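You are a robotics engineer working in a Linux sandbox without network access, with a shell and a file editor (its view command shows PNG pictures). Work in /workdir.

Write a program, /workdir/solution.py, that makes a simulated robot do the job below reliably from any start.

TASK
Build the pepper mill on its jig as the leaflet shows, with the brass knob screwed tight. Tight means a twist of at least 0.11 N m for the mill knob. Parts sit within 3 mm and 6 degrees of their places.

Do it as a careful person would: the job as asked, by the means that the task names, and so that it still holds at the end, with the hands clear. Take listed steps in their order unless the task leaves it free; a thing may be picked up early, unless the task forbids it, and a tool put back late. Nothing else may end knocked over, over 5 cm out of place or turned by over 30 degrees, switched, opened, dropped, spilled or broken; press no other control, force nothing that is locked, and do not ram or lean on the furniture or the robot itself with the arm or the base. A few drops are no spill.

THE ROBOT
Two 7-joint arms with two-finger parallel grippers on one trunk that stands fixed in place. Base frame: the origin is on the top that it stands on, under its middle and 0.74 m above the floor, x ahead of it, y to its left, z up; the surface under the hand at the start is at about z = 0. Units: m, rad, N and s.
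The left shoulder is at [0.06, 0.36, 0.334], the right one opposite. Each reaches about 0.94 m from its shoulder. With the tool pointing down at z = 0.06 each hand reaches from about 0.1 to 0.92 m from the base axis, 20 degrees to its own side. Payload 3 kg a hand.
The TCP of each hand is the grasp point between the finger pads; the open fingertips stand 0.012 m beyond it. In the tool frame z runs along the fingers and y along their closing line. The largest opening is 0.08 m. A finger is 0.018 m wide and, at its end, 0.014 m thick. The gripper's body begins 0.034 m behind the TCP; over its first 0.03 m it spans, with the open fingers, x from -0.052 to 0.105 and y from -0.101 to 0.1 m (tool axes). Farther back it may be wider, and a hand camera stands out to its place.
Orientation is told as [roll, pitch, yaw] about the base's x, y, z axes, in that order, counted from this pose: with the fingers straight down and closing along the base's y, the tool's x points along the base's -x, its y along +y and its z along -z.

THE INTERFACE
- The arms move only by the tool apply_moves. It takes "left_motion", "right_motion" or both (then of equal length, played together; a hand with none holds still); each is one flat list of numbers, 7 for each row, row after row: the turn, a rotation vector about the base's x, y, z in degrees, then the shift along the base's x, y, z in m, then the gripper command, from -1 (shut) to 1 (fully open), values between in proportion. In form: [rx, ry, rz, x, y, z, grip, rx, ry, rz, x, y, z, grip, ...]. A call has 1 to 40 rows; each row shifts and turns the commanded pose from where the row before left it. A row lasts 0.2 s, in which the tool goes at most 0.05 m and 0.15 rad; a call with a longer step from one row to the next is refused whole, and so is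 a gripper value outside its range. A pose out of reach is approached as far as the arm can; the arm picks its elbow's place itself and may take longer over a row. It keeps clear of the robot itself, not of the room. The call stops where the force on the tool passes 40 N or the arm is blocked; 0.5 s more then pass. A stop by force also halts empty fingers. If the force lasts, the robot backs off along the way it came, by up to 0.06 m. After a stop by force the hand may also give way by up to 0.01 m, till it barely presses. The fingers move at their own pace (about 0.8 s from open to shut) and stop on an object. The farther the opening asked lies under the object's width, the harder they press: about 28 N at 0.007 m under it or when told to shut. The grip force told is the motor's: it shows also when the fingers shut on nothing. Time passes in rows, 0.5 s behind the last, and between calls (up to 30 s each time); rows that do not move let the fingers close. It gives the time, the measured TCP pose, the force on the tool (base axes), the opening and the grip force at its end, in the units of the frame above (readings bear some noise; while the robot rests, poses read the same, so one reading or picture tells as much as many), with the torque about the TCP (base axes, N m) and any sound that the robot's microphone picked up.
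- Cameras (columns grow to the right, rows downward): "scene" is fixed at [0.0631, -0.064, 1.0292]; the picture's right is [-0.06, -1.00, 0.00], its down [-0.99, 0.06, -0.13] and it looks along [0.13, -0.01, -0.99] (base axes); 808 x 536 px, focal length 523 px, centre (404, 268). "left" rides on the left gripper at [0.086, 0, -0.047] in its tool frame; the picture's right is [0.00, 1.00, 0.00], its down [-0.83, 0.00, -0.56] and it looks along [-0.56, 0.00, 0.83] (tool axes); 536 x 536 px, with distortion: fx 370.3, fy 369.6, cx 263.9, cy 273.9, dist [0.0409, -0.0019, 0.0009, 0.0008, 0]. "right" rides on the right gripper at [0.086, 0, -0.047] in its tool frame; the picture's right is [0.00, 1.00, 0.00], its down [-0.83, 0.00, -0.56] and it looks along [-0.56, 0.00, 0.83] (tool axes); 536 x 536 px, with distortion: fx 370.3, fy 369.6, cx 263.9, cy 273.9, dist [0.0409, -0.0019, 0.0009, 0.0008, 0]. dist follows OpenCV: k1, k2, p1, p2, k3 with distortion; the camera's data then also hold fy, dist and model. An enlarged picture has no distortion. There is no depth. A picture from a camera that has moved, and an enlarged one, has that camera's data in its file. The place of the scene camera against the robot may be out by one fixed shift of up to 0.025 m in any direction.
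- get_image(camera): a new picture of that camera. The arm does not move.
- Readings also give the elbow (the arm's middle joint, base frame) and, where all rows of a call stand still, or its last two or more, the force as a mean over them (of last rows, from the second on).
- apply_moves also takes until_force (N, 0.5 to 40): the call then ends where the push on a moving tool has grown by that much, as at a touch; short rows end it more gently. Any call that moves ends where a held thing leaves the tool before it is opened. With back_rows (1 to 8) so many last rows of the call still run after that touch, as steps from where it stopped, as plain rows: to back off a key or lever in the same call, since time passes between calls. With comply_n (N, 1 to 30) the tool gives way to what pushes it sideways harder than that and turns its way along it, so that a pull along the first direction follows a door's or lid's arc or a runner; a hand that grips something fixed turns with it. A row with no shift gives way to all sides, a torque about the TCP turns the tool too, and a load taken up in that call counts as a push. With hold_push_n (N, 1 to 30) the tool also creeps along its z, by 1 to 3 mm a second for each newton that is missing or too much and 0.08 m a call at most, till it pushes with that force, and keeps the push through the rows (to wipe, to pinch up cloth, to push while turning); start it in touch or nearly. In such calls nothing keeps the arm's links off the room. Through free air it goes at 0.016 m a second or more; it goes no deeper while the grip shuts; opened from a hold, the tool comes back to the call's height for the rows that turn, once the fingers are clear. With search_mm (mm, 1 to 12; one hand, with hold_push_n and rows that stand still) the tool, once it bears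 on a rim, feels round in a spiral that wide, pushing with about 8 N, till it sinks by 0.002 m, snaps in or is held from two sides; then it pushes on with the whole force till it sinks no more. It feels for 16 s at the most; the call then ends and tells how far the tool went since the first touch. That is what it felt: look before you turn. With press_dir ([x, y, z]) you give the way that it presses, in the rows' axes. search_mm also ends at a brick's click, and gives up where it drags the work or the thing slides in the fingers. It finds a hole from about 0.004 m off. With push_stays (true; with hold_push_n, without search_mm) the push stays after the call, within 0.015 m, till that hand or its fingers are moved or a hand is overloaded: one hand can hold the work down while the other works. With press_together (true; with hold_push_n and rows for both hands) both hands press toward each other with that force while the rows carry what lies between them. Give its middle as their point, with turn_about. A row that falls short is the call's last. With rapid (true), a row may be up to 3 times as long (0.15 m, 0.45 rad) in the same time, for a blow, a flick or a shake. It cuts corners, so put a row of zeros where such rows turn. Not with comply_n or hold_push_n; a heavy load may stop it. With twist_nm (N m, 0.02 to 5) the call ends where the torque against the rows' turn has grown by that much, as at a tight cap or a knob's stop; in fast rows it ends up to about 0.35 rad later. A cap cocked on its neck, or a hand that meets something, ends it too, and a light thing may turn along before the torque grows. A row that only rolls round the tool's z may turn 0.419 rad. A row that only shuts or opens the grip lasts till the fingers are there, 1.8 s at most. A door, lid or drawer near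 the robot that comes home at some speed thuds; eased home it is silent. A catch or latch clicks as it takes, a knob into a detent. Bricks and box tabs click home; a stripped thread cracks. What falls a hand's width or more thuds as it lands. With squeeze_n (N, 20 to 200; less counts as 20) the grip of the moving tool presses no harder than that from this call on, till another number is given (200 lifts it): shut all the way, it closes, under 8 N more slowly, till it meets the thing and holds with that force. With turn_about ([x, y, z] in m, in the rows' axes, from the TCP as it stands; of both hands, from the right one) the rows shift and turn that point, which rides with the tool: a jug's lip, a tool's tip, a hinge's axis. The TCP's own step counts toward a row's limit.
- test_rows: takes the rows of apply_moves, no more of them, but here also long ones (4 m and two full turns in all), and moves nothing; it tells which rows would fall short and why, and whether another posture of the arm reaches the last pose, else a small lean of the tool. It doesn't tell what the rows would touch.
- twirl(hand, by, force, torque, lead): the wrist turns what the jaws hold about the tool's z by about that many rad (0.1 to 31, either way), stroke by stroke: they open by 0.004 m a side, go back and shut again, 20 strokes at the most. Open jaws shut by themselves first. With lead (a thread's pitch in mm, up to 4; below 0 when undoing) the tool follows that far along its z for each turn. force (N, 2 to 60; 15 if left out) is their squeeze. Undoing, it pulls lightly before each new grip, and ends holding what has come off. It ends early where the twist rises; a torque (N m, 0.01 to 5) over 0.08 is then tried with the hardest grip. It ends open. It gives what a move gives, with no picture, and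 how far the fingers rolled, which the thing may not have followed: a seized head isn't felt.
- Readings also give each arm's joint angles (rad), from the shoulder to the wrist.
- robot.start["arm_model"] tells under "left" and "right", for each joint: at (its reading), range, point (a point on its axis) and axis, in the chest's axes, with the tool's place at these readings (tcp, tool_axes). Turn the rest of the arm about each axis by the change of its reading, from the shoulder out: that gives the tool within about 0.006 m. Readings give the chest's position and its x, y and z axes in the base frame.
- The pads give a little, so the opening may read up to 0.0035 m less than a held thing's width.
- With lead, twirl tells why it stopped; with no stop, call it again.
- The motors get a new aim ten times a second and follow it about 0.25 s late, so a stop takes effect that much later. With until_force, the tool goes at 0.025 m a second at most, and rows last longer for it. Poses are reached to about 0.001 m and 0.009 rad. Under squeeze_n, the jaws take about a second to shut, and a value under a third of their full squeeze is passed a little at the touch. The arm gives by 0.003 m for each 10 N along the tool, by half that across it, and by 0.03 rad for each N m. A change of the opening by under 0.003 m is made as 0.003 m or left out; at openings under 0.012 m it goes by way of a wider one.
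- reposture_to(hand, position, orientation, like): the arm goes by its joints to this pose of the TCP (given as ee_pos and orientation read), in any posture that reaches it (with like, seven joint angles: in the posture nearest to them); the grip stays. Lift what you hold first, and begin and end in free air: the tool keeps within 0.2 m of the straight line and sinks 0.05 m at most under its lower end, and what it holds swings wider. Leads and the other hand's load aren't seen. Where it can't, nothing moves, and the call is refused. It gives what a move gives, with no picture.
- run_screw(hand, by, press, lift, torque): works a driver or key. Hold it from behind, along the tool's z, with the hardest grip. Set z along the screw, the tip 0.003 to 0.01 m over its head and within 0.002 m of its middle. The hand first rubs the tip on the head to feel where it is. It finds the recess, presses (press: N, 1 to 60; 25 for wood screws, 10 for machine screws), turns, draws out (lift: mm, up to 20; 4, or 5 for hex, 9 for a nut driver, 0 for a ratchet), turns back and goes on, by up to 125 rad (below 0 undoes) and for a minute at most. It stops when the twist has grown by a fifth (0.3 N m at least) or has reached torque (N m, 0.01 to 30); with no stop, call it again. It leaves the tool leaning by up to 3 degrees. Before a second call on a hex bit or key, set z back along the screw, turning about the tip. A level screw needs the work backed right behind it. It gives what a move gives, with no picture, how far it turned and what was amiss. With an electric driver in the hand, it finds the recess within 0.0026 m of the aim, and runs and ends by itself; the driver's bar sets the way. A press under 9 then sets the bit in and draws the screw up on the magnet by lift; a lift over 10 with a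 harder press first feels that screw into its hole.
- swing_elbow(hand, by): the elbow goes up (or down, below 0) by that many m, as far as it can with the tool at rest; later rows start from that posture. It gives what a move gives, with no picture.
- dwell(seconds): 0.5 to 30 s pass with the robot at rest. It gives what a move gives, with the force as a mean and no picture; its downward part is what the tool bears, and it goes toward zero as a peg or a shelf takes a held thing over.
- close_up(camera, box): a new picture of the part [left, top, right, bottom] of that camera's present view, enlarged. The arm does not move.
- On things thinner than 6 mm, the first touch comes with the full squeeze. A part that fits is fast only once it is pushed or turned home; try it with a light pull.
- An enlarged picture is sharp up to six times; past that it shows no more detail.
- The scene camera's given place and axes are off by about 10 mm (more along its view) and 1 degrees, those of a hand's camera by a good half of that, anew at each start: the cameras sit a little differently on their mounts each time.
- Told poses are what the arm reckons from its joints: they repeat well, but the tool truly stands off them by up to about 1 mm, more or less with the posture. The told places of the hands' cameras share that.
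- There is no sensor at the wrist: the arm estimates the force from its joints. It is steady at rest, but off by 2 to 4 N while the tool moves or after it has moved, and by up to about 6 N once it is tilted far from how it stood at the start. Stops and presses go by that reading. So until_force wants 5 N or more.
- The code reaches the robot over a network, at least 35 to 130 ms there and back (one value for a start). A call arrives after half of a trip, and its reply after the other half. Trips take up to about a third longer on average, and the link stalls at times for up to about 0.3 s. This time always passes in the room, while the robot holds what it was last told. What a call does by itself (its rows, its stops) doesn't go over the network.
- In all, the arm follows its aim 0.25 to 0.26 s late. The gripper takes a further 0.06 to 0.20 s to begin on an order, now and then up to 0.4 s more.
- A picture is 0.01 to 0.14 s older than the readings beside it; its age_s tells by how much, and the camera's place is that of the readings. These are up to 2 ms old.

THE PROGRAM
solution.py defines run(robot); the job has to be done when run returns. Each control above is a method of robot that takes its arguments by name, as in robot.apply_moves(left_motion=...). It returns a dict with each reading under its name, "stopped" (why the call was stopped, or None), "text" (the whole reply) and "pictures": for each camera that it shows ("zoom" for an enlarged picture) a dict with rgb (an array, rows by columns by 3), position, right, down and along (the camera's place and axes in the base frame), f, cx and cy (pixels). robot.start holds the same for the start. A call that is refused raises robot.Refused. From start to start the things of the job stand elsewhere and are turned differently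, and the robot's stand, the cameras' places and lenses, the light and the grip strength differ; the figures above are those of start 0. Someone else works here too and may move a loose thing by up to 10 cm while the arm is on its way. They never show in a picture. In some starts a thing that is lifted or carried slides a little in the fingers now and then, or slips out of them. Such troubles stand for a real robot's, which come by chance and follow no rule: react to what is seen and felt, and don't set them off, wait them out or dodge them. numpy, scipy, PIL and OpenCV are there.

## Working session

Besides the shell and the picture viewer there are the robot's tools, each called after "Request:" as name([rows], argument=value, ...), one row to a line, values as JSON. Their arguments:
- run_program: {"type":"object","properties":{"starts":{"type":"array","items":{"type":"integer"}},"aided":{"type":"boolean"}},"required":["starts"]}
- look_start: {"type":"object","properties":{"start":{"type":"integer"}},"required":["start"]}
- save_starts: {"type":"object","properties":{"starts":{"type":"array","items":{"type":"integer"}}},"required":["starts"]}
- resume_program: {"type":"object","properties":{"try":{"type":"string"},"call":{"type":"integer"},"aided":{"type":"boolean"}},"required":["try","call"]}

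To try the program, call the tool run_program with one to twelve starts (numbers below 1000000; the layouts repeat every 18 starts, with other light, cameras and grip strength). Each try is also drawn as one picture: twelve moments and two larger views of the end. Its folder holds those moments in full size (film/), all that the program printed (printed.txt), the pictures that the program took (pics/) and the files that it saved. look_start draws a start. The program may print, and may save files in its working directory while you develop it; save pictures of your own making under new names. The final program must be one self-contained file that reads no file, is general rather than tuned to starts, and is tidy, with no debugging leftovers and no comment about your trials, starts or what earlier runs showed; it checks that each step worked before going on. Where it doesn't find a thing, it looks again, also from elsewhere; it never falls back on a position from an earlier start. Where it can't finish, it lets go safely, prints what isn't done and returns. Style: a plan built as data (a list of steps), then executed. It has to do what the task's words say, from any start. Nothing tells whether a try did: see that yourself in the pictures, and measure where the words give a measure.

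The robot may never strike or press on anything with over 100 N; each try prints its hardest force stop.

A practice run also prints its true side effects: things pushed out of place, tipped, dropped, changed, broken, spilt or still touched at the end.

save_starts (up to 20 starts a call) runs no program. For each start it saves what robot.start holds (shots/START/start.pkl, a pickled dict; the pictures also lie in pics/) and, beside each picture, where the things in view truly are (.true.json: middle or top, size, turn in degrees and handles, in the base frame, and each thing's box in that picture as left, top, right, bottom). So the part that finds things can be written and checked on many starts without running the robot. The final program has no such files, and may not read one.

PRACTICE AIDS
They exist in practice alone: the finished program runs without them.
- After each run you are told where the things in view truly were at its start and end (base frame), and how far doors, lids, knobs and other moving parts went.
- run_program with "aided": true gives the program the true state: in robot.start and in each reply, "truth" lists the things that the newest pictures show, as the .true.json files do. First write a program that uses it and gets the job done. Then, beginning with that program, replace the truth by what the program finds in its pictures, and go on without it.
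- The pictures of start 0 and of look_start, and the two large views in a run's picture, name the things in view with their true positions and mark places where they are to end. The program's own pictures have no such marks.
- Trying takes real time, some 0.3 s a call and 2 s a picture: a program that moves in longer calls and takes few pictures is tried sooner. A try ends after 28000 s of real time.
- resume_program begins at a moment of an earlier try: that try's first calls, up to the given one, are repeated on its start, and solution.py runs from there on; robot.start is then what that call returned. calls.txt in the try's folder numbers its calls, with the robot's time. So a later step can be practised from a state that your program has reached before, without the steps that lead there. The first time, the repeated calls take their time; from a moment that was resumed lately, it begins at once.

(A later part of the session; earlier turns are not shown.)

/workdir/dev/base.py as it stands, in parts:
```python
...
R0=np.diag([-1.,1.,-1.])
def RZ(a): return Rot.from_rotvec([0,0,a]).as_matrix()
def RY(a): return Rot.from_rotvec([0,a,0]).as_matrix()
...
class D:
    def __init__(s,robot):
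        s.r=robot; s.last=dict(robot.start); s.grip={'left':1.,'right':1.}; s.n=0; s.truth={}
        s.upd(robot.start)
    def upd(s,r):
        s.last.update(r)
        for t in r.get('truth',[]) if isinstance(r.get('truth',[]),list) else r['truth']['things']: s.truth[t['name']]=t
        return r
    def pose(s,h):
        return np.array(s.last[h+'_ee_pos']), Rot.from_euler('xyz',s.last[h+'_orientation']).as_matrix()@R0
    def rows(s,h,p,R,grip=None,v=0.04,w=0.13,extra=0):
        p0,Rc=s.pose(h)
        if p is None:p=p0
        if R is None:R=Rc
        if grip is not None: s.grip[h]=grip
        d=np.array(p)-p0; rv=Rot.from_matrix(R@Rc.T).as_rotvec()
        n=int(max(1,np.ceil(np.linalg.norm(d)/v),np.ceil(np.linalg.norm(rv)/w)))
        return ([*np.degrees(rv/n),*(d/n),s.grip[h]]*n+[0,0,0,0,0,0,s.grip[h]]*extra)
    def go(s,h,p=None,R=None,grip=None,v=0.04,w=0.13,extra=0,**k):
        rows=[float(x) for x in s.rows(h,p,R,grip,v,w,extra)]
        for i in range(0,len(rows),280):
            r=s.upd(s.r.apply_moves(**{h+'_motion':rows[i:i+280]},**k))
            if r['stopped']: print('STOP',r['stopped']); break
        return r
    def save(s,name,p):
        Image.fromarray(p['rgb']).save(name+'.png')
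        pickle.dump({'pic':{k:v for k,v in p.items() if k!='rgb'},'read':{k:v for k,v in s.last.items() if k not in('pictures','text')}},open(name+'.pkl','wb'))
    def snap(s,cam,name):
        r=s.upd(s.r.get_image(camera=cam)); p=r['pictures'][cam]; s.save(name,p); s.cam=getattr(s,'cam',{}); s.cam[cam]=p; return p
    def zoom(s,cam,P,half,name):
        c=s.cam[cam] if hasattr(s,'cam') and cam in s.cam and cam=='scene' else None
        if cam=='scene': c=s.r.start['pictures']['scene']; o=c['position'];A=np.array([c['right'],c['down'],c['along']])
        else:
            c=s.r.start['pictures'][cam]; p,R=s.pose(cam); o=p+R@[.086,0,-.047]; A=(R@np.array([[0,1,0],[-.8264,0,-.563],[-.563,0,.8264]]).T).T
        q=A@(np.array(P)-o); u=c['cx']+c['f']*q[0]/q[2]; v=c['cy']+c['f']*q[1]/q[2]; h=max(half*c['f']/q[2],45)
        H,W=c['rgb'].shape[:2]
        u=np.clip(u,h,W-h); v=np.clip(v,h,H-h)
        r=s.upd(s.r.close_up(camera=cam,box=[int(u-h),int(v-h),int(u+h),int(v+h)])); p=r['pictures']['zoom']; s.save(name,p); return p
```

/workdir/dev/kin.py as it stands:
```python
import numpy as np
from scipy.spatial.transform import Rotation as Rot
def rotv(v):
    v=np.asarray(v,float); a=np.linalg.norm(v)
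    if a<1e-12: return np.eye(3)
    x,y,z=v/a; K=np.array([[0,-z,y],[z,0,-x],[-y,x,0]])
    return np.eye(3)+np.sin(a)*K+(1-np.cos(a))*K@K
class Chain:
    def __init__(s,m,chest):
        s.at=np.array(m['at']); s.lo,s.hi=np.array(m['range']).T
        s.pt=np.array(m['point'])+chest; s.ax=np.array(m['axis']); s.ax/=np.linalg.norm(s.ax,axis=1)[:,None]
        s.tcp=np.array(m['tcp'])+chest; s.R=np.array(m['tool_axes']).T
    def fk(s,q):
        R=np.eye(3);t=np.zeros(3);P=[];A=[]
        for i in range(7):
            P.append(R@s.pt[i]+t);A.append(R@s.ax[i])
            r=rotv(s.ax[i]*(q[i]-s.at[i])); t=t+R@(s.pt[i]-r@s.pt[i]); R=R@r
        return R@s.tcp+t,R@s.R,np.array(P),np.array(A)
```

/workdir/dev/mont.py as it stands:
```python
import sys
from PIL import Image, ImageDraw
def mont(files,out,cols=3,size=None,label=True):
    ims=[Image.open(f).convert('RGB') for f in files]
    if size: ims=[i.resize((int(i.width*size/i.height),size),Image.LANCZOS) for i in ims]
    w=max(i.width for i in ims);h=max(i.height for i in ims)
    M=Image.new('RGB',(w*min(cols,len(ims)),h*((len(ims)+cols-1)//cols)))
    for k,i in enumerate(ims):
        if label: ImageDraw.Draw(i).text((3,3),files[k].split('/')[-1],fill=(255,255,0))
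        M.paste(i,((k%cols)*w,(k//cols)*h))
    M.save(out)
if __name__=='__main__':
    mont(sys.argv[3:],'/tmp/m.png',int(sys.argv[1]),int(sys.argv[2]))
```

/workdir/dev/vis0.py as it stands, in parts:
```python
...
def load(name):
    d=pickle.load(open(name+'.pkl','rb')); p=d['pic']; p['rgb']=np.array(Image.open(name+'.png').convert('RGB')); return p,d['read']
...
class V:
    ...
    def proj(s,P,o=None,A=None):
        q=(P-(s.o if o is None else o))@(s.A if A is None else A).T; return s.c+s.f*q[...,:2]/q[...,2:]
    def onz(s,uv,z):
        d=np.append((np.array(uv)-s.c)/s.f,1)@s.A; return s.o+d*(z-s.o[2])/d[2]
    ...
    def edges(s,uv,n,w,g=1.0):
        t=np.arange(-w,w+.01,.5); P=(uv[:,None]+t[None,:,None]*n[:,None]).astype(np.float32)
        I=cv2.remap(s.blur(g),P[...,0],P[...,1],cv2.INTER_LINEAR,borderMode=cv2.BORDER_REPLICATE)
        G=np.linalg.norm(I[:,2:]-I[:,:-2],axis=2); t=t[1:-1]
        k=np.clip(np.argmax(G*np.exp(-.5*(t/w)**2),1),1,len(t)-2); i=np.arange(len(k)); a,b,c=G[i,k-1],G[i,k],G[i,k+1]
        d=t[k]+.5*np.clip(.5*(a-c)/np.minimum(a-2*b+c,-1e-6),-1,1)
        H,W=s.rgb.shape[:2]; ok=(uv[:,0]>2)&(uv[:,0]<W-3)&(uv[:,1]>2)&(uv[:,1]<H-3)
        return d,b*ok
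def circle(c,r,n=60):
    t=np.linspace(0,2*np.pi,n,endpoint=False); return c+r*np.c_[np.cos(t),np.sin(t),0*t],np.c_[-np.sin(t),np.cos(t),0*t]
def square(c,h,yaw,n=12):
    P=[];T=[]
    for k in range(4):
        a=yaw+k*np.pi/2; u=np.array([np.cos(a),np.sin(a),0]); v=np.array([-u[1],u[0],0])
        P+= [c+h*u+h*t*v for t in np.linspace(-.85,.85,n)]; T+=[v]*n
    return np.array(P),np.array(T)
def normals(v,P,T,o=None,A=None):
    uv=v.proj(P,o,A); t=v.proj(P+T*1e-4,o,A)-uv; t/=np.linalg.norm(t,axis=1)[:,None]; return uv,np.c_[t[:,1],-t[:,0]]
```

```bash
cd /workdir/dev; cat > e4.py <<'E'
def run(robot):
    d=D(robot); h='left'
    def raw(rows,**k):
        r=d.upd(robot.apply_moves(left_motion=[float(x) for x in rows],**k)); 
        print(np.round(np.array(r['left_ee_pos'])*1000,1),r['left_orientation'],r['left_wrist_force'],r['stopped']); return r
    d.go('right',[0.42,-0.35,0.36],R0); d.go('left',[0.42,0.36,0.3],R0)
    d.go(h,[0.42,0.36,0.22],R0,extra=2)
    print('zeros')
    for i in range(3): raw([0,0,0,0,0,0,1]*3)
    r=robot.dwell(seconds=3); print(r['left_ee_pos'],r['left_orientation'])
    print('x steps .3')
    for i in range(6): raw([0,0,0,0.0003,0,0,1]+[0,0,0,0,0,0,1]*2)
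    print('y steps .3')
    for i in range(6): raw([0,0,0,0,0.0003,0,1]+[0,0,0,0,0,0,1]*2)
    print('pitch steps .1deg')
    for i in range(6): raw([0,.1,0,0,0,0,1]+[0,0,0,0,0,0,1]*2)
    print('back')
    raw([0,-.6,0,-.0018,-.0018,0,1]+[0,0,0,0,0,0,1]*2)
    print('z steps 5')
    for i in range(6): raw([0,0,0,0,0,-0.005,1]+[0,0,0,0,0,0,1]*2)
    d.snap(h,'pre_f'); d.zoom(h,[.42,.36,.155],.02,'pre_z'); d.zoom(h,[.42,.36,.02],.02,'pre2_z')
    d.go(h,[0.4197,0.3602,0.142],R0,v=.015,extra=2,grip=-.4)
    r=d.go(h,grip=-1,extra=4,squeeze_n=60); print(r['text'])
    d.go(h,[0.4197,0.3602,0.19],R0,v=.01)
    d.go(h,[0.3395,0.0704,0.19],RZ(-np.pi/2)@R0,extra=2)
    d.snap(h,'held_f'); d.zoom(h,[.3395,.0704,.05],.025,'held_z'); d.zoom(h,[.3395,.0704,.19],.02,'held2_z')
    d.go(h,[0.3395,0.0704,0.170],RZ(-np.pi/2)@R0,v=.01,extra=2)
    d.zoom(h,[.3395,.0704,.035],.025,'held3_z')
    r=raw([0,0,0,0,0,-.002,-1]*10,until_force=8)
    d.zoom(h,[.3395,.0704,.035],.025,'held4_z')
    r=raw([0,0,0,0,0,0,-1]*5,hold_push_n=10,search_mm=3); print(r['text'])
    d.zoom(h,[.3395,.0704,.035],.025,'held5_z')
    r=d.go(h,grip=0,extra=3)
    d.go(h,d.pose(h)[0]+[0,0,.07],v=.02,extra=2)
    d.snap(h,'after_f'); d.zoom(h,[.3395,.0704,.175],.02,'after_z'); d.zoom(h,[.3395,.0704,.035],.025,'after2_z')
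    d.go(h,R=R0,extra=2); d.zoom(h,[.3395,.0704,.175],.02,'after3_z')
    print(d.truth['mill shaft'])
E
cat base.py e4.py > ../solution.py
```

```text
(no output)
```

Request:
run_program(starts=[14], aided=true)

```text
start 14: the program ran to its end; ended at 85 s after 55 calls; force stops 0; side effects: none; picture: runs/006_start14/film.png
truly, at the start (base frame, m): mill shaft middle [0.42, 0.36, 0.086], turned -90.0 degrees; grinding cone middle [0.179, 0.12, 0.009], turned 159.0 degrees; grinding ring middle [0.362, -0.064, 0.009], turned -131.0 degrees; spring middle [0.241, 0.099, 0.007], turned 16.0 degrees; guide bush middle [0.289, -0.107, 0.005], turned -1.0 degrees; mill foot middle [0.223, 0.034, 0.03], turned -148.0 degrees; mill body middle [0.286, 0.293, 0.03], turned -75.0 degrees; mill head middle [0.183, -0.328, 0.019], turned 150.0 degrees; drive plate middle [0.264, 0.403, 0.004], turned -45.0 degrees; mill knob middle [0.123, -0.114, 0.01], turned -8.0 degrees; mill leaflet middle [0.596, -0.049, 0.133], turned -83.0 degrees
truly, at the end (base frame, m): mill shaft middle [0.34, 0.07, 0.096], turned 179.0 degrees; grinding cone middle [0.179, 0.12, 0.009], turned 159.0 degrees; grinding ring middle [0.362, -0.064, 0.009], turned -131.0 degrees; spring middle [0.241, 0.099, 0.007], turned 16.0 degrees; guide bush middle [0.289, -0.107, 0.005], turned -1.0 degrees; mill foot middle [0.223, 0.034, 0.03], turned -148.0 degrees; mill body middle [0.286, 0.293, 0.03], turned -75.0 degrees; mill head middle [0.183, -0.328, 0.019], turned 150.0 degrees; mill knob middle [0.123, -0.114, 0.01], turned -8.0 degrees; mill leaflet middle [0.596, -0.049, 0.133], turned -83.0 degrees
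0.4, 0.4, -0.4] None
back
[420.8 360.1 219.6] [0.0, 0.0, 0.0] [-1.2, -0.3, -0.9] None
z steps 5
[420.6 360.  214.5] [0.0, 0.0, 0.0] [-1.2, 0.1, 0.0] None
[420.4 360.  209.6] [0.0, 0.0, 0.0] [-1.0, -2.0, 0.4] None
[420.6 360.1 205.2] [0.0, 0.0, 0.0] [0.4, -1.4, 0.3] None
[420.4 360.2 199.5] [0.0, 0.0, 0.0] [1.5, -2.6, 0.1] None
[420.8 360.1 195.1] [0.0, 0.0, 0.0] [-1.0, -0.5, 1.3] None
[420.8 360.2 189.9] [0.0, 0.0, 0.0] [-1.3, 0.2, 0.9] None
t: 47.6
left_ee_pos: [0.4188, 0.36, 0.1417]
left_orientation: [0.0, 0.0, 0.0]
left_wrist_force: [0.0, -2.3, -0.4]
left_mean force: [0.01, -2.19, -0.27]
left_torque: [0.4, -0.11, -0.03]
left_finger_gap: 0.0061
left_gripper_force: 25.1
left_joint angles: [-0.18, -0.166, 0.197, 2.855, 0.073, 0.45, -0.051]
left_elbow: [0.0899, 0.3491, 0.6592]
right_ee_pos: [0.4201, -0.3498, 0.3596]
right_orientation: [0.0, 0.0, 0.0]
right_wrist_force: [1.8, 1.1, -0.3]
right_mean force: [1.85, 1.12, -0.26]
right_torque: [0.05, 0.19, -0.24]
right_finger_gap: 0.08
right_gripper_force: 0.0
right_joint angles: [-0.002, -0.611, 0.026, 2.581, 0.016, 1.171, 0.014]
right_elbow: [-0.054, -0.3581, 0.6401]
left joints allow a turn about the tool's z of: [3.665, -2.269]
chest position: [-0.0001, 0.0001, 0.334]
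chest axes: [[1.0, 0.0, 0.0], [0.0, 1.0, 0.0], [0.0, 0.0, 1.0]]
[340.1  70.5 151.6] [0.002, -0.006, -1.567] [0.3, -2.4, 2.8] None
[338.3  70.  150.1] [0.007, -0.01, -1.585] [-0.6, -1.8, 6.9] None
t: 75.7
left_ee_pos: [0.3383, 0.07, 0.1501]
left_orientation: [0.007, -0.01, -1.585]
left_wrist_force: [-0.6, -1.8, 6.9]
left_mean force: [-1.66, -1.24, 6.71]
left_torque: [0.02, -0.53, 0.0]
left_finger_gap: 0.0061
left_gripper_force: 25.1
left_joint angles: [0.436, -0.084, 0.382, 2.728, 0.073, 0.482, -0.831]
left_elbow: [0.092, 0.311, 0.655]
right_ee_pos: [0.42, -0.3498, 0.3597]
right_orientation: [0.0, 0.0, 0.0]
right_wrist_force: [1.9, 1.2, -0.2]
right_mean force: [1.9, 1.26, -0.23]
right_torque: [0.04, 0.21, -0.24]
right_finger_gap: 0.08
right_gripper_force: 0.1
right_joint angles: [-0.002, -0.611, 0.026, 2.581, 0.016, 1.171, 0.014]
right_elbow: [-0.054, -0.3581, 0.6401]
left joints allow a turn about the tool's z of: [2.793, -2.967]
the left tool went since the first touch: [-0.0023, -0.0003, -0.0017]
chest position: [-0.0001, 0.0001, 0.334]
chest axes: [[1.0, 0.0, 0.0001], [0.0, 1.0, 0.0], [-0.0001, 0.0, 1.0]]
{'name': 'mill shaft', 'centre': [0.34, 0.07, 0.096], 'size': [0.014, 0.014, 0.161], 'yaw': 179.0, 'tilt': 0, 'foot_top_z': [0.016, 0.177]}
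```

```bash
cd /workdir/runs/006_start14; grep -v '^right\|^chest' printed.txt | cut -c1-250 | head -62; python3 ../../dev/mont.py 4 300 pre_z.png pre2_z.png held_f.png held{,2,3,4,5}_z.png after_f.png after{,2,3}_z.png
```

```text
zeros
[420.6 359.8 219.8] [0.0, 0.0, 0.0] [-0.2, -0.3, -0.8] None
[420.6 359.8 219.8] [0.0, 0.0, 0.0] [-0.2, -0.3, -0.8] None
[420.6 359.8 219.8] [0.0, 0.0, 0.0] [-0.2, -0.3, -0.8] None
[0.4206, 0.3598, 0.2198] [0.0, 0.0, 0.0]
x steps .3
[420.6 359.8 219.8] [0.0, 0.0, 0.0] [-0.1, -0.3, -0.9] None
[420.6 359.8 219.8] [0.0, 0.0, 0.0] [-0.1, -0.3, -0.9] None
[421.4 360.4 219.7] [0.0, 0.0, 0.0] [-0.5, 0.0, -1.4] None
[421.4 360.4 219.7] [0.0, 0.0, 0.0] [-0.6, -0.1, -1.4] None
[421.4 360.4 219.7] [0.0, 0.0, 0.0] [-0.5, 0.0, -1.4] None
[422.3 360.  219.7] [0.0, 0.0, 0.0] [-1.1, -1.1, -1.2] None
y steps .3
[422.3 360.  219.7] [0.0, 0.0, 0.0] [-1.0, -1.1, -1.1] None
[422.3 360.  219.7] [0.0, 0.0, 0.0] [-1.0, -1.0, -1.1] None
[421.7 360.9 219.7] [0.0, 0.0, 0.0] [-1.9, -0.2, -1.3] None
[421.7 360.9 219.7] [0.0, 0.0, 0.0] [-2.0, -0.2, -1.2] None
[421.7 360.9 219.7] [0.0, 0.0, 0.0] [-2.0, -0.3, -1.3] None
[422.1 361.7 219.7] [0.0, 0.0, 0.0] [-0.6, 0.1, -0.1] None
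pitch steps .1deg
[422.2 361.7 219.7] [0.0, 0.0, 0.0] [-0.6, 0.1, -0.1] None
[422.2 361.7 219.7] [0.0, 0.0, 0.0] [-0.6, 0.1, -0.1] None
[422.2 361.7 219.7] [0.0, 0.0, 0.0] [-0.7, 0.1, -0.2] None
[422.2 361.7 219.7] [0.0, 0.0, 0.0] [-0.6, 0.1, -0.2] None
[422.2 361.8 219.6] [-0.003, 0.009, 0.0] [-0.5, 0.3, -0.4] None
[422.2 361.8 219.6] [-0.003, 0.009, 0.0] [-0.4, 0.4, -0.4] None
back
[420.8 360.1 219.6] [0.0, 0.0, 0.0] [-1.2, -0.3, -0.9] None
z steps 5
[420.6 360.  214.5] [0.0, 0.0, 0.0] [-1.2, 0.1, 0.0] None
[420.4 360.  209.6] [0.0, 0.0, 0.0] [-1.0, -2.0, 0.4] None
[420.6 360.1 205.2] [0.0, 0.0, 0.0] [0.4, -1.4, 0.3] None
[420.4 360.2 199.5] [0.0, 0.0, 0.0] [1.5, -2.6, 0.1] None
[420.8 360.1 195.1] [0.0, 0.0, 0.0] [-1.0, -0.5, 1.3] None
[420.8 360.2 189.9] [0.0, 0.0, 0.0] [-1.3, 0.2, 0.9] None
t: 47.6
left_ee_pos: [0.4188, 0.36, 0.1417]
left_orientation: [0.0, 0.0, 0.0]
left_wrist_force: [0.0, -2.3, -0.4]
left_mean force: [0.01, -2.19, -0.27]
left_torque: [0.4, -0.11, -0.03]
left_finger_gap: 0.0061
left_gripper_force: 25.1
left_joint angles: [-0.18, -0.166, 0.197, 2.855, 0.073, 0.45, -0.051]
left_elbow: [0.0899, 0.3491, 0.6592]
left joints allow a turn about the tool's z of: [3.665, -2.269]
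[340.1  70.5 151.6] [0.002, -0.006, -1.567] [0.3, -2.4, 2.8] None
[338.3  70.  150.1] [0.007, -0.01, -1.585] [-0.6, -1.8, 6.9] None
t: 75.7
left_ee_pos: [0.3383, 0.07, 0.1501]
left_orientation: [0.007, -0.01, -1.585]
left_wrist_force: [-0.6, -1.8, 6.9]
left_mean force: [-1.66, -1.24, 6.71]
left_torque: [0.02, -0.53, 0.0]
left_finger_gap: 0.0061
left_gripper_force: 25.1
left_joint angles: [0.436, -0.084, 0.382, 2.728, 0.073, 0.482, -0.831]
left_elbow: [0.092, 0.311, 0.655]
left joints allow a turn about the tool's z of: [2.793, -2.967]
the left tool went since the first touch: [-0.0023, -0.0003, -0.0017]
{'name': 'mill shaft', 'centre': [0.34, 0.07, 0.096], 'size': [0.014, 0.014, 0.161], 'yaw': 179.0, 'tilt': 0, 'foot_top_z': [0.016, 0.177]}
```

View /tmp/m.png

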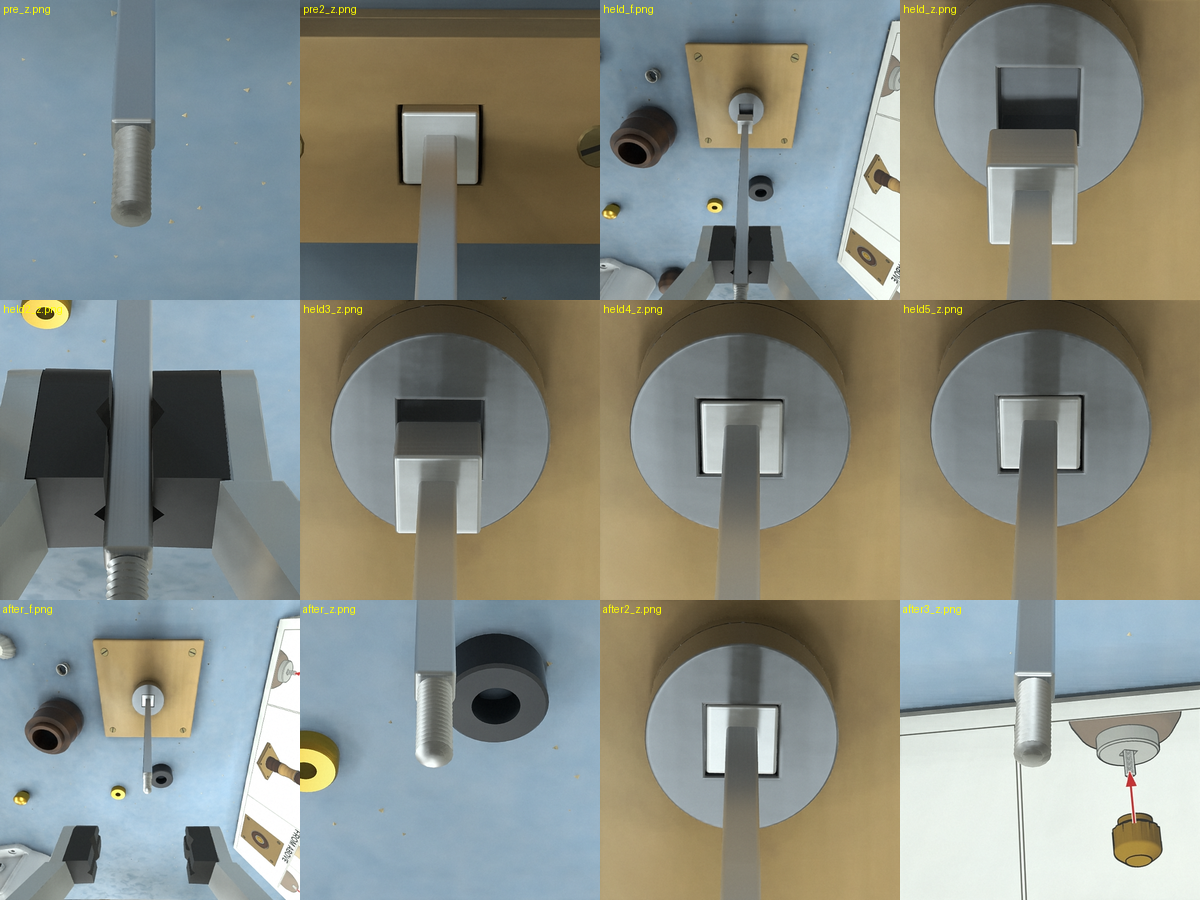

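```bash
cd /workdir/dev; cat > a2.py <<'E'
from vis0 import *
CAL={'right':([5.4044,-1.634,-2.8323],[0.0329,-0.1688,0.0061]),'left':([1.3548,2.2703,-0.0208],[0.0923,-0.3206,-0.2126])}
def cal(name,h=None):
    v=V(load(name)[0])
    if h:
        R=v.A.T@MA; v.o=v.o+R@np.array(CAL[h][0])/1000; v.A=MA@rotv(np.radians(CAL[h][1])).T@R.T
    return v
def rect(v,c,half,z,n=440):
    g=(np.arange(n)-n/2)*2*half/n; X,Y=np.meshgrid(g,g); P=np.dstack([c[0]+X,c[1]-Y,0*X+z]); uv=v.proj(P).astype(np.float32)
    return cv2.remap(v.rgb,uv[...,0],uv[...,1],cv2.INTER_CUBIC)
def fitc(v,c,r,ws=(14,8,4,2)):
    x=np.r_[c[:2],r]
    for w in ws:
        uv,n=normals(v,*circle(np.r_[x[:2],c[2]],x[2])); d,s=v.edges(uv,n,w); e=uv+d[:,None]*n
        f=lambda y:((v.proj(circle(np.r_[y[:2],c[2]],y[2])[0])-e)*n).sum(1)
        x=least_squares(f,x,loss='cauchy',f_scale=max(w/6,.5),x_scale=1e-3).x
    return x*1000,np.median(abs(f(x)))
def fits(v,c,h,ws=(14,8,4,2)):
    y=max(np.arange(0,np.pi/2,.05),key=lambda y:v.edges(*normals(v,*square(np.array(c),h,y)),8)[1].sum())
    x=np.r_[c[:2],h,y]
    for w in ws:
        uv,n=normals(v,*square(np.r_[x[:2],c[2]],x[2],x[3])); d,s=v.edges(uv,n,w); e=uv+d[:,None]*n
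        f=lambda y:((v.proj(square(np.r_[y[:2],c[2]],y[2],y[3])[0])-e)*n).sum(1)
        x=least_squares(f,x,loss='cauchy',f_scale=max(w/6,.5),x_scale=[1e-3]*3+[.1]).x
    return x[:3]*1000,np.degrees(x[3]),np.median(abs(f(x)))
if __name__=='__main__':
    D='../runs/003_start14/'
    k=536/440
    for n,px,z,rs in[('ring',(228,263),.018,(.0086,.018,.019)),('bush',(241,274),.0095,(.0048,.0122,.013)),('spring',(234,283),.014,(.0049,.0063))]:
        v=cal(D+n+'_z','right'); c=v.onz(np.array(px)*k,z)
        for r in rs: print(n,fitc(v,c,r,(8,4,2)))
    v=cal(D+'cone_z','right'); c=v.onz(np.array((242,301))*k,.018); print('cone',fits(v,c,.0034), fitc(v,c,.007))
    k=536/300
    for D,n,px,z,rs in[('004_start11','foot',(128,246),.06,(.0145,.0175)),('004_start11','head',(130,212),.0385,(.0048,)),('004_start5','body',(159,210),.06,(.0135,.025)),('004_start5','plate',(163,154),.0085,(.0142,.015))]:
        v=cal(f'../runs/{D}/{n}_top_z'); c=v.onz(np.array(px)*k,z)
        for r in rs: print(n,fitc(v,c,r))
    print('plate',fits(v,c,.0034))
    D='../runs/006_start14/'
    v=cal(D+'after2_z','left'); c=v.onz(np.array((141,140))*k,.03); print('head',fits(v,c,.0066,(4,2)),fits(v,c,.0076,(4,2)),fitc(v,c,.019))
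    # shaft in vertical plane
    ims=[]
    for n,c in(('pre_z',(.4197,.3604)),('after_z',(.3395,.0704)),('after3_z',(.3395,.0704))):
        v=cal(D+n,'left'); r=v.A[0]; g=(np.arange(600)-300)*.00007; U,Z=np.meshgrid(g[150:450],g); z0=.158 if n=='pre_z' else .168
        P=np.dstack([c[0]+U*r[0],c[1]+U*r[1],z0-Z]); uv=v.proj(P).astype(np.float32); im=cv2.remap(v.rgb,uv[...,0],uv[...,1],cv2.INTER_CUBIC).copy()
        for i in range(-20,21): cv2.line(im,(0,int(300+i/.07)),(8 if i%5 else 20,int(300+i/.07)),(255,0,0)); cv2.line(im,(int(150+i/.07),0),(int(150+i/.07),8 if i%5 else 20),(255,0,0))
        ims.append(im)
        G=np.abs(np.diff(cv2.GaussianBlur(im,(0,0),1).astype(float),axis=1)).sum(2)
        for rows in((230,300),(480,560)):
            g1=G[rows[0]:rows[1],30:].mean(0); pk=[i+30 for i in range(1,len(g1)-1) if g1[i]>g1[i-1] and g1[i]>g1[i+1] and g1[i]>.25*g1.max()]; print(n,rows,(np.array(pk)-149.5)*.07)
    Image.fromarray(np.hstack(ims)).save('/tmp/m.png')
E
python3 a2.py
```

```text
ring (array([362.1603, -64.4985,   8.7196]), np.float64(0.07547191364646938))
ring (array([362.1698, -64.4967,  17.7743]), np.float64(0.18571252078720796))
ring (array([361.3667, -64.5047,  18.8121]), np.float64(0.2736310513727191))
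bush (array([ 289.2696, -107.2945,    4.7392]), np.float64(0.056797214186973206))
bush (array([ 289.2709, -107.29  ,   11.9605]), np.float64(0.11813236330772492))
bush (array([ 288.7578, -107.4138,   12.4674]), np.float64(0.3537053871744459))
spring (array([241.0483,  97.9135,   4.6221]), np.float64(0.4291659324607069))
spring (array([241.0841,  97.8478,   6.0684]), np.float64(0.375105722357428))
cone (array([179.7223, 120.0558,   3.3531]), np.float64(68.57722707975267), np.float64(0.19360523250820813)) (array([179.5026, 120.1949,   7.263 ]), np.float64(1.1485997187022559))
foot (array([ 473.0581, -339.8147,   15.2962]), np.float64(0.19270902834287523))
foot (array([ 473.0117, -339.7759,   19.5743]), np.float64(0.3409572199546957))
head (array([ 292.22  , -145.3203,    5.059 ]), np.float64(0.11786221280509979))
body (array([325.4937, 172.1764,  13.0595]), np.float64(0.15908791001316894))
body (array([325.4913, 172.1412,  23.8589]), np.float64(0.37079587629067234))
plate (array([277.7819, 305.1389,  14.1455]), np.float64(0.8943275117386073))
plate (array([277.7822, 305.1371,  14.1422]), np.float64(0.937982035914237))
plate (array([278.0116, 305.8889,   3.2281]), np.float64(17.976559133458842), np.float64(0.05314589317387258))
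head (array([339.4114,  70.7056,   6.5835]), np.float64(-0.664823674015689), np.float64(0.1654197154000141)) (array([339.47  ,  70.4845,   7.517 ]), np.float64(0.000536207098673358), np.float64(0.30170159122384943)) (array([339.5469,  70.5669,  18.6133]), np.float64(0.15355917913556594))
pre_z (230, 300) [-2.835 -0.035  2.205]
pre_z (480, 560) [-3.465  2.765]
after_z (230, 300) [-2.415 -1.295  2.555]
after_z (480, 560) [-3.045  3.185]
after3_z (230, 300) [-2.555  2.485]
after3_z (480, 560) [-3.115  3.045]
```

View /tmp/m.png

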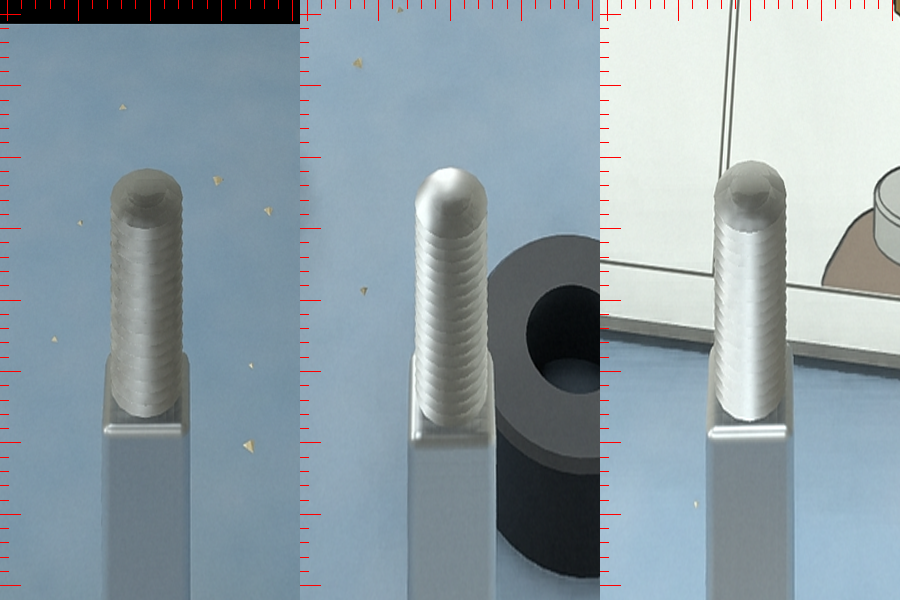

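```bash
cd /workdir/dev; python3 - <<'E'
s=open('base.py').read()
s=s.replace("s.upd(robot.start)\n","s.upd(robot.start); s.cmd={h:s.pose(h) for h in ('left','right')}\n")
s=s.replace("p0,Rc=s.pose(h)\n","p0,Rc=s.cmd[h]\n")
s=s.replace("        return ([*np.degrees","        s.cmd[h]=(np.array(p,float),R)\n        return ([*np.degrees")
s=s.replace("print('STOP',r['stopped']); break","print('STOP',r['stopped']); s.cmd[h]=s.pose(h); break")
s=s.replace("            if r['stopped']:","            if 'heard' in r: print('HEARD',r['heard'])\n            if r['stopped']:")
s=s.replace("c=s.r.start['pictures'][cam]; p,R","c={'cx':263.9,'cy':273.9,'f':370.3,'rgb':np.zeros((536,536))}; p,R")
open('base.py','w').write(s)
E
cat > e5.py <<'E'
def run(robot):
    d=D(robot); h='right'; J=np.array([.34067,.06962,0])
    d.go('left',[.36,.1,.3]); d.go('left',[.42,.4,.36],R0)
    up=np.array([0,0,1.])
    for name,c,yaw,zg,zb in [('grinding cone',(.17972,.12006),68.6,.0115,0),('grinding ring',(.36216,-.0645),90,.0115,0),('guide bush',(.28927,-.1073),90,.0115,0),('mill foot',(.2233,.0338),45,.049,0)]:
        n=name.split()[-1]; c=np.array([*c,0]); R=RZ(np.radians(yaw))@R0
        d.go(h,c+up*.3,R,grip=1); d.go(h,c+up*.1,R); d.go(h,c+up*zg,R,v=.02,extra=2,grip=.9 if n=='foot' else .4)
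        r=d.go(h,grip=-1,extra=4); p,Rm=d.pose(h); off=Rm.T@(c-p); off[1]=0; print(name,off,r[h+'_finger_gap'])
        d.go(h,c+up*(.22+zg),R)
        R=RZ(np.pi/2)@R0
        d.go(h,J+up*.205-R@off,R,extra=2); d.snap(h,n+'_a_f'); d.zoom(h,J+up*.195,.03,n+'_a_z')
        r=d.go(h,J+up*.168-R@off,R,v=.005,extra=2,until_force=6); print(d.pose(h)[0]+R@off,r[h+'_wrist_force'])
        r=d.go(h,J+up*(.148 if n!='foot' else .147-.049)-R@off,R,v=.005,extra=2,until_force=6); print(d.pose(h)[0]+R@off,r[h+'_wrist_force'])
        d.zoom(h,d.pose(h)[0],.03,n+'_b_z')
        r=d.go(h,grip=1,extra=4)
        d.go(h,J+up*.21,R,v=.02); d.snap(h,n+'_c_f'); d.zoom(h,J+up*.04,.035,n+'_c_z'); print(d.truth[name],d.truth['mill shaft'])
        d.go(h,J+up*.3,R)
E
cat base.py e5.py > ../solution.py; tail -2 ../runs/006_start14/calls.txt
```

```text
54 84.5 s apply_moves
55 84.6 s close_up
```

Request:
resume_program(try="runs/006_start14", call=54, aided=true)

```text
start 14: the program ran to its end; ended at 180 s after 66 calls; force stops 0; side effects: none; picture: runs/007_start14/film.png
truly, at the start (base frame, m): mill shaft middle [0.42, 0.36, 0.086], turned -90.0 degrees; grinding cone middle [0.179, 0.12, 0.009], turned 159.0 degrees; grinding ring middle [0.362, -0.064, 0.009], turned -131.0 degrees; spring middle [0.241, 0.099, 0.007], turned 16.0 degrees; guide bush middle [0.289, -0.107, 0.005], turned -1.0 degrees; mill foot middle [0.223, 0.034, 0.03], turned -148.0 degrees; mill body middle [0.286, 0.293, 0.03], turned -75.0 degrees; mill head middle [0.183, -0.328, 0.019], turned 150.0 degrees; drive plate middle [0.264, 0.403, 0.004], turned -45.0 degrees; mill knob middle [0.123, -0.114, 0.01], turned -8.0 degrees; mill leaflet middle [0.596, -0.049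, 0.133], turned -83.0 degrees
truly, at the end (base frame, m): mill shaft middle [0.34, 0.07, 0.096], turned 180.0 degrees; grinding ring middle [0.339, 0.071, 0.039], turned -129.0 degrees; spring middle [0.241, 0.099, 0.007], turned 16.0 degrees; guide bush middle [0.341, 0.07, 0.053], turned 0.0 degrees; mill foot middle [0.338, 0.071, 0.049], turned -106.0 degrees; mill body middle [0.286, 0.293, 0.03], turned -75.0 degrees; mill head middle [0.183, -0.328, 0.019], turned 150.0 degrees; drive plate middle [0.264, 0.403, 0.004], turned -45.0 degrees; mill knob middle [0.123, -0.114, 0.01], turned -8.0 degrees; mill leaflet middle [0.596, -0.049, 0.133], turned -83.0 degrees
grinding cone [-2.96691006e-06  0.00000000e+00  1.24000000e-02] 0.023
[0.3402     0.07050297 0.169     ] [1.0, 1.5, 1.2]
[0.34       0.07010297 0.1492    ] [0.3, 0.7, 0.3]
HEARD thud
{'name': 'grinding cone', 'centre': [0.34, 0.07, 0.039], 'size': [0.024, 0.024, 0.018], 'yaw': -179.0, 'tilt': 0, 'foot_top_z': [0.03, 0.048]} {'name': 'mill shaft', 'centre': [0.34, 0.07, 0.096], 'size': [0.014, 0.014, 0.161], 'yaw': 180.0, 'tilt': 0, 'foot_top_z': [0.016, 0.177]}
grinding ring [0.00027325 0.         0.01260227] 0.0372
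[0.3404     0.07032675 0.16969773] [1.9, 0.3, 0.4]
[0.3404     0.07022675 0.14939773] [1.1, 0.4, 0.7]
HEARD thud
{'name': 'grinding ring', 'centre': [0.339, 0.071, 0.039], 'size': [0.038, 0.038, 0.018], 'yaw': -129.0, 'tilt': 0, 'foot_top_z': [0.03, 0.048]} {'name': 'mill shaft', 'centre': [0.34, 0.07, 0.096], 'size': [0.014, 0.014, 0.161], 'yaw': 180.0, 'tilt': 0, 'foot_top_z': [0.016, 0.177]}
guide bush [0.00106057 0.         0.01280324] 0.0253
[0.3399     0.07003943 0.16999676] [0.6, 0.2, -0.5]
[0.3402     0.07073943 0.14999676] [1.3, 0.0, -0.4]
HEARD thud
{'name': 'guide bush', 'centre': [0.34, 0.07, 0.053], 'size': [0.026, 0.026, 0.009], 'yaw': 0.0, 'tilt': 0, 'foot_top_z': [0.048, 0.057]} {'name': 'mill shaft', 'centre': [0.34, 0.07, 0.096], 'size': [0.014, 0.014, 0.161], 'yaw': 180.0, 'tilt': 0, 'foot_top_z': [0.016, 0.177]}
mill foot [-0.00056614  0.          0.05059764] 0.0502
[0.3401     0.06976614 0.17080236] [1.6, -0.5, 0.0]
[0.3405     0.07016614 0.10060236] [1.9, 1.1, 0.3]
{'name': 'mill foot', 'centre': [0.338, 0.071, 0.049], 'size': [0.058, 0.058, 0.06], 'yaw': -106.0, 'tilt': 7, 'foot_top_z': [0.015, 0.084]} {'name': 'mill shaft', 'centre': [0.34, 0.07, 0.096], 'size': [0.014, 0.014, 0.161], 'yaw': 180.0, 'tilt': 0, 'foot_top_z': [0.016, 0.177]}
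```

```bash
cd /workdir/runs/007_start14; python3 ../../dev/mont.py 4 320 cone_{a_f,a_z,b_z,c_z}.png {ring,bush}_{a,c}_z.png foot_{a_f,b_z,c_f,c_z}.png; grep -c . calls.txt; tail -8 calls.txt
```

```text
120
113 170.9 s apply_moves
114 174.9 s apply_moves
115 175.1 s close_up
116 177.2 s apply_moves
117 178.6 s apply_moves
118 178.7 s get_image
119 179.0 s close_up
120 180.4 s apply_moves
```

View /tmp/m.png

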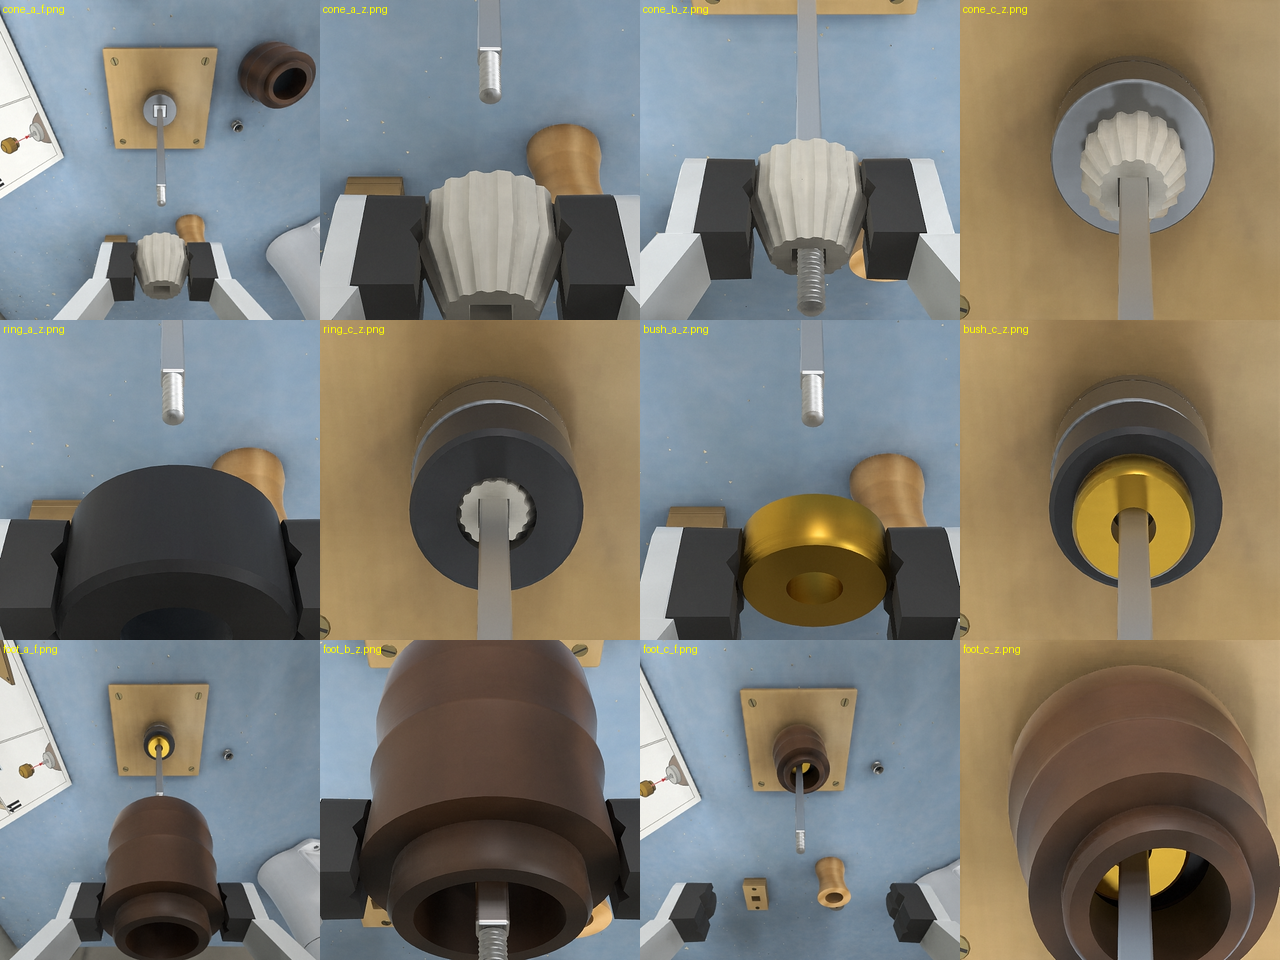

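```bash
cd /workdir/dev; cat > a3.py <<'E'
import pickle,glob,numpy as np,re
from kin import *
np.set_printoptions(precision=3,suppress=True,linewidth=150)
st=pickle.load(open('../shots/14/start.pkl','rb'))
C={h:Chain(st['arm_model'][h],np.array([0,0,.334])) for h in('left','right')}
def step(c,q,p,R,W):
    for i in range(3):
        t,Rt,P,A=c.fk(q); J=np.vstack([np.cross(A,t-P).T,A.T]); e=np.r_[p-t,Rot.from_matrix(R@Rt.T).as_rotvec()]
        q=q+W*(J.T@np.linalg.solve((J*W)@J.T+1e-5*np.eye(6),e))
    return q
def follow(c,q,q1,W):
    p0,R0,_,_=c.fk(q);p1,R1,_,_=c.fk(q1); rv=Rot.from_matrix(R1@R0.T).as_rotvec()
    for s in np.linspace(0,1,15)[1:]: q=step(c,q,p0+s*(p1-p0),rotv(s*rv)@R0,W)
    return q
for h,ks in(('right',range(4,14)),('left',range(18,28))):
    Q=[np.array(pickle.load(open(f'../runs/005_start14/c{k}_z.pkl','rb'))['read'][h+'_joint angles']) for k in ks]
    for a,b in zip(Q,Q[1:]): print(h,b-a,follow(C[h],a,b,np.ones(7))-b)
E
python3 a3.py
```

```text
right [-0.144  0.014  0.144  0.005 -0.061  0.002 -1.15 ] [-0.009  0.002  0.009 -0.    -0.004  0.001  0.003]
right [ 0.296 -0.04  -0.295  0.003  0.103 -0.007  2.323] [-0.011  0.001  0.011 -0.    -0.003  0.     0.002]
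right [ 0.054  0.197 -0.079 -0.003 -0.145 -0.176  0.101] [-0.003  0.     0.002 -0.    -0.002  0.     0.001]
right [-0.241  0.053  0.227 -0.016 -0.204  0.044 -1.05 ] [ 0.017 -0.005 -0.016  0.001  0.015 -0.004 -0.01 ]
right [-0.232  0.092  0.22  -0.019 -0.215  0.064 -1.065] [ 0.008 -0.005 -0.008  0.001  0.009 -0.004 -0.006]
right [ 0.208 -0.092 -0.176 -0.115  0.286  0.066  0.984] [-0.016  0.005  0.016 -0.001 -0.013  0.003  0.009]
right [-0.092 -0.199  0.085  0.281  0.119 -0.123 -0.052] [-0.005  0.001  0.005 -0.    -0.003  0.     0.002]
right [ 0.015  0.298  0.005 -0.424  0.082  0.56  -0.092] [ 0.02  -0.009 -0.021  0.001  0.015 -0.002 -0.01 ]
right [ 0.224 -0.272 -0.289  0.413 -0.658 -0.831  0.593] [-0.007  0.001  0.006 -0.    -0.004  0.001  0.002]
left [-0.199 -0.044  0.225 -0.001  0.115  0.002  1.133] [ 0.022  0.006 -0.024  0.001 -0.015 -0.003  0.011]
left [ 0.372  0.069 -0.405  0.007 -0.186 -0.024 -2.274] [-0.023 -0.002  0.025 -0.     0.01   0.001 -0.007]
left [-0.056  0.294 -0.016  0.003 -0.369 -0.269  0.265] [ 0.006 -0.    -0.005  0.     0.002 -0.    -0.002]
left [ 0.147 -0.007 -0.134  0.005  0.077 -0.011  1.147] [-0.001  0.     0.001 -0.    -0.     0.     0.   ]
left [ 0.138 -0.005 -0.126 -0.005  0.04   0.016  1.166] [ 0.002 -0.    -0.002  0.     0.001 -0.    -0.   ]
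left [-0.101 -0.138  0.014  0.002  0.105  0.131 -1.381] [ 0.005  0.    -0.006  0.    -0.001 -0.     0.   ]
left [ 0.09   0.02   0.107 -0.025 -0.005  0.005  0.203] [ 0.002  0.    -0.002  0.    -0.    -0.     0.   ]
left [-0.061  0.139 -0.063 -0.247  0.026  0.508 -0.138] [ 0. -0. -0. -0.  0.  0. -0.]
left [-0.494 -0.166  0.389  0.406 -0.758 -0.96   0.649] [ 0.078  0.006 -0.089 -0.007 -0.053  0.006  0.041]
```

```bash
cd /workdir/dev; cat > e6.py <<'E'
def ik(c,q,p,R):
    q=np.array(q,float)
    for i in range(60):
        t,Rt,P,A=c.fk(q); J=np.vstack([np.cross(A,t-P).T,A.T]); e=np.r_[p-t,Rot.from_matrix(R@Rt.T).as_rotvec()]
        dq=J.T@np.linalg.solve(J@J.T+1e-4*np.eye(6),e); q=np.clip(q+dq*min(1,.3/abs(dq).max()),c.lo,c.hi)
    return q
def run(robot):
    np.set_printoptions(precision=3,suppress=True)
    d=D(robot); C={h:Chain(robot.start['arm_model'][h],np.array([0,0,.334])) for h in('left','right')}
    def rep(h,p,R,seed):
        q=ik(C[h],seed,np.array(p),R); t0=d.last['t']
        try:
            r=d.upd(robot.reposture_to(hand=h,position=list(map(float,p)),orientation=Rot.from_matrix(R@R0).as_euler('xyz').tolist(),like=q.tolist()))
            print(h,q,np.array(r[h+'_joint angles'])-q,r[h+'_ee_pos'],r['stopped'],r['t']-t0,[l for l in r['text'].split('\n') if l.split('_')[0] not in('left','right') and 'chest' not in l]); d.cmd[h]=(np.array(p),R)
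        except robot.Refused as e: print('refused',e)
    for h in C: d.go(h,[*d.pose(h)[0][:2],.38])
    home=[0,-.3,0,2.2,0,1.2,0]
    rep('left',[.4,.4,.45],R0,home); rep('right',[.4,-.05,.40],R0,home)
    RL=RZ(-np.pi/2)@RY(-np.radians(56))@R0
    d.go('left',[0.38,0.42,0.52],RL,extra=2)
    for k,yaw in enumerate([0,np.pi/2,-np.pi/2]):
        rep('right',[.4,-.05,.40],RZ(yaw)@R0,home); d.zoom('left',[.38,-.05,.5],.16,f'hand{k}')
        if k==0: d.zoom('left',[.37,-.05,.45],.09,f'handz')
    d.zoom('left',[.05,-.1,.15],.22,f'pole')
    rep('left',[.4,.4,.45],R0,home)
    rep('right',[.4,-.05,.40],R0,[1.4,1.,-1.4,2.2,1.,1.,0]); rep('right',[.4,-.05,.40],R0,[-.8,-1.,1.5,2.2,1.,1.,0]); rep('right',[.4,-.05,.40],RZ(2.8)@R0,home)
    rep('right',[.4,-.05,.40],RZ(1)@RY(-.73)@R0,home)
    r=d.go('right',extra=2); print(r['right_ee_pos'],r['right_orientation'])
    RS=RY(np.radians(25))@R0
    for h,y in(('right',-.25),('left',.25)): rep(h,[.34,y,.52],RS,home)
    for h in C:
        d.snap(h,h+'_f'); r=robot.close_up(camera=h,box=[0,0,536,536]); print(r['text']); d.save(h+'_z',r['pictures']['zoom']); print({k:v for k,v in r['pictures']['zoom'].items() if k!='rgb'})
    d.snap('scene','scene')
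E
cat base.py kin.py e6.py > ../solution.py
```

```text
(no output)
```

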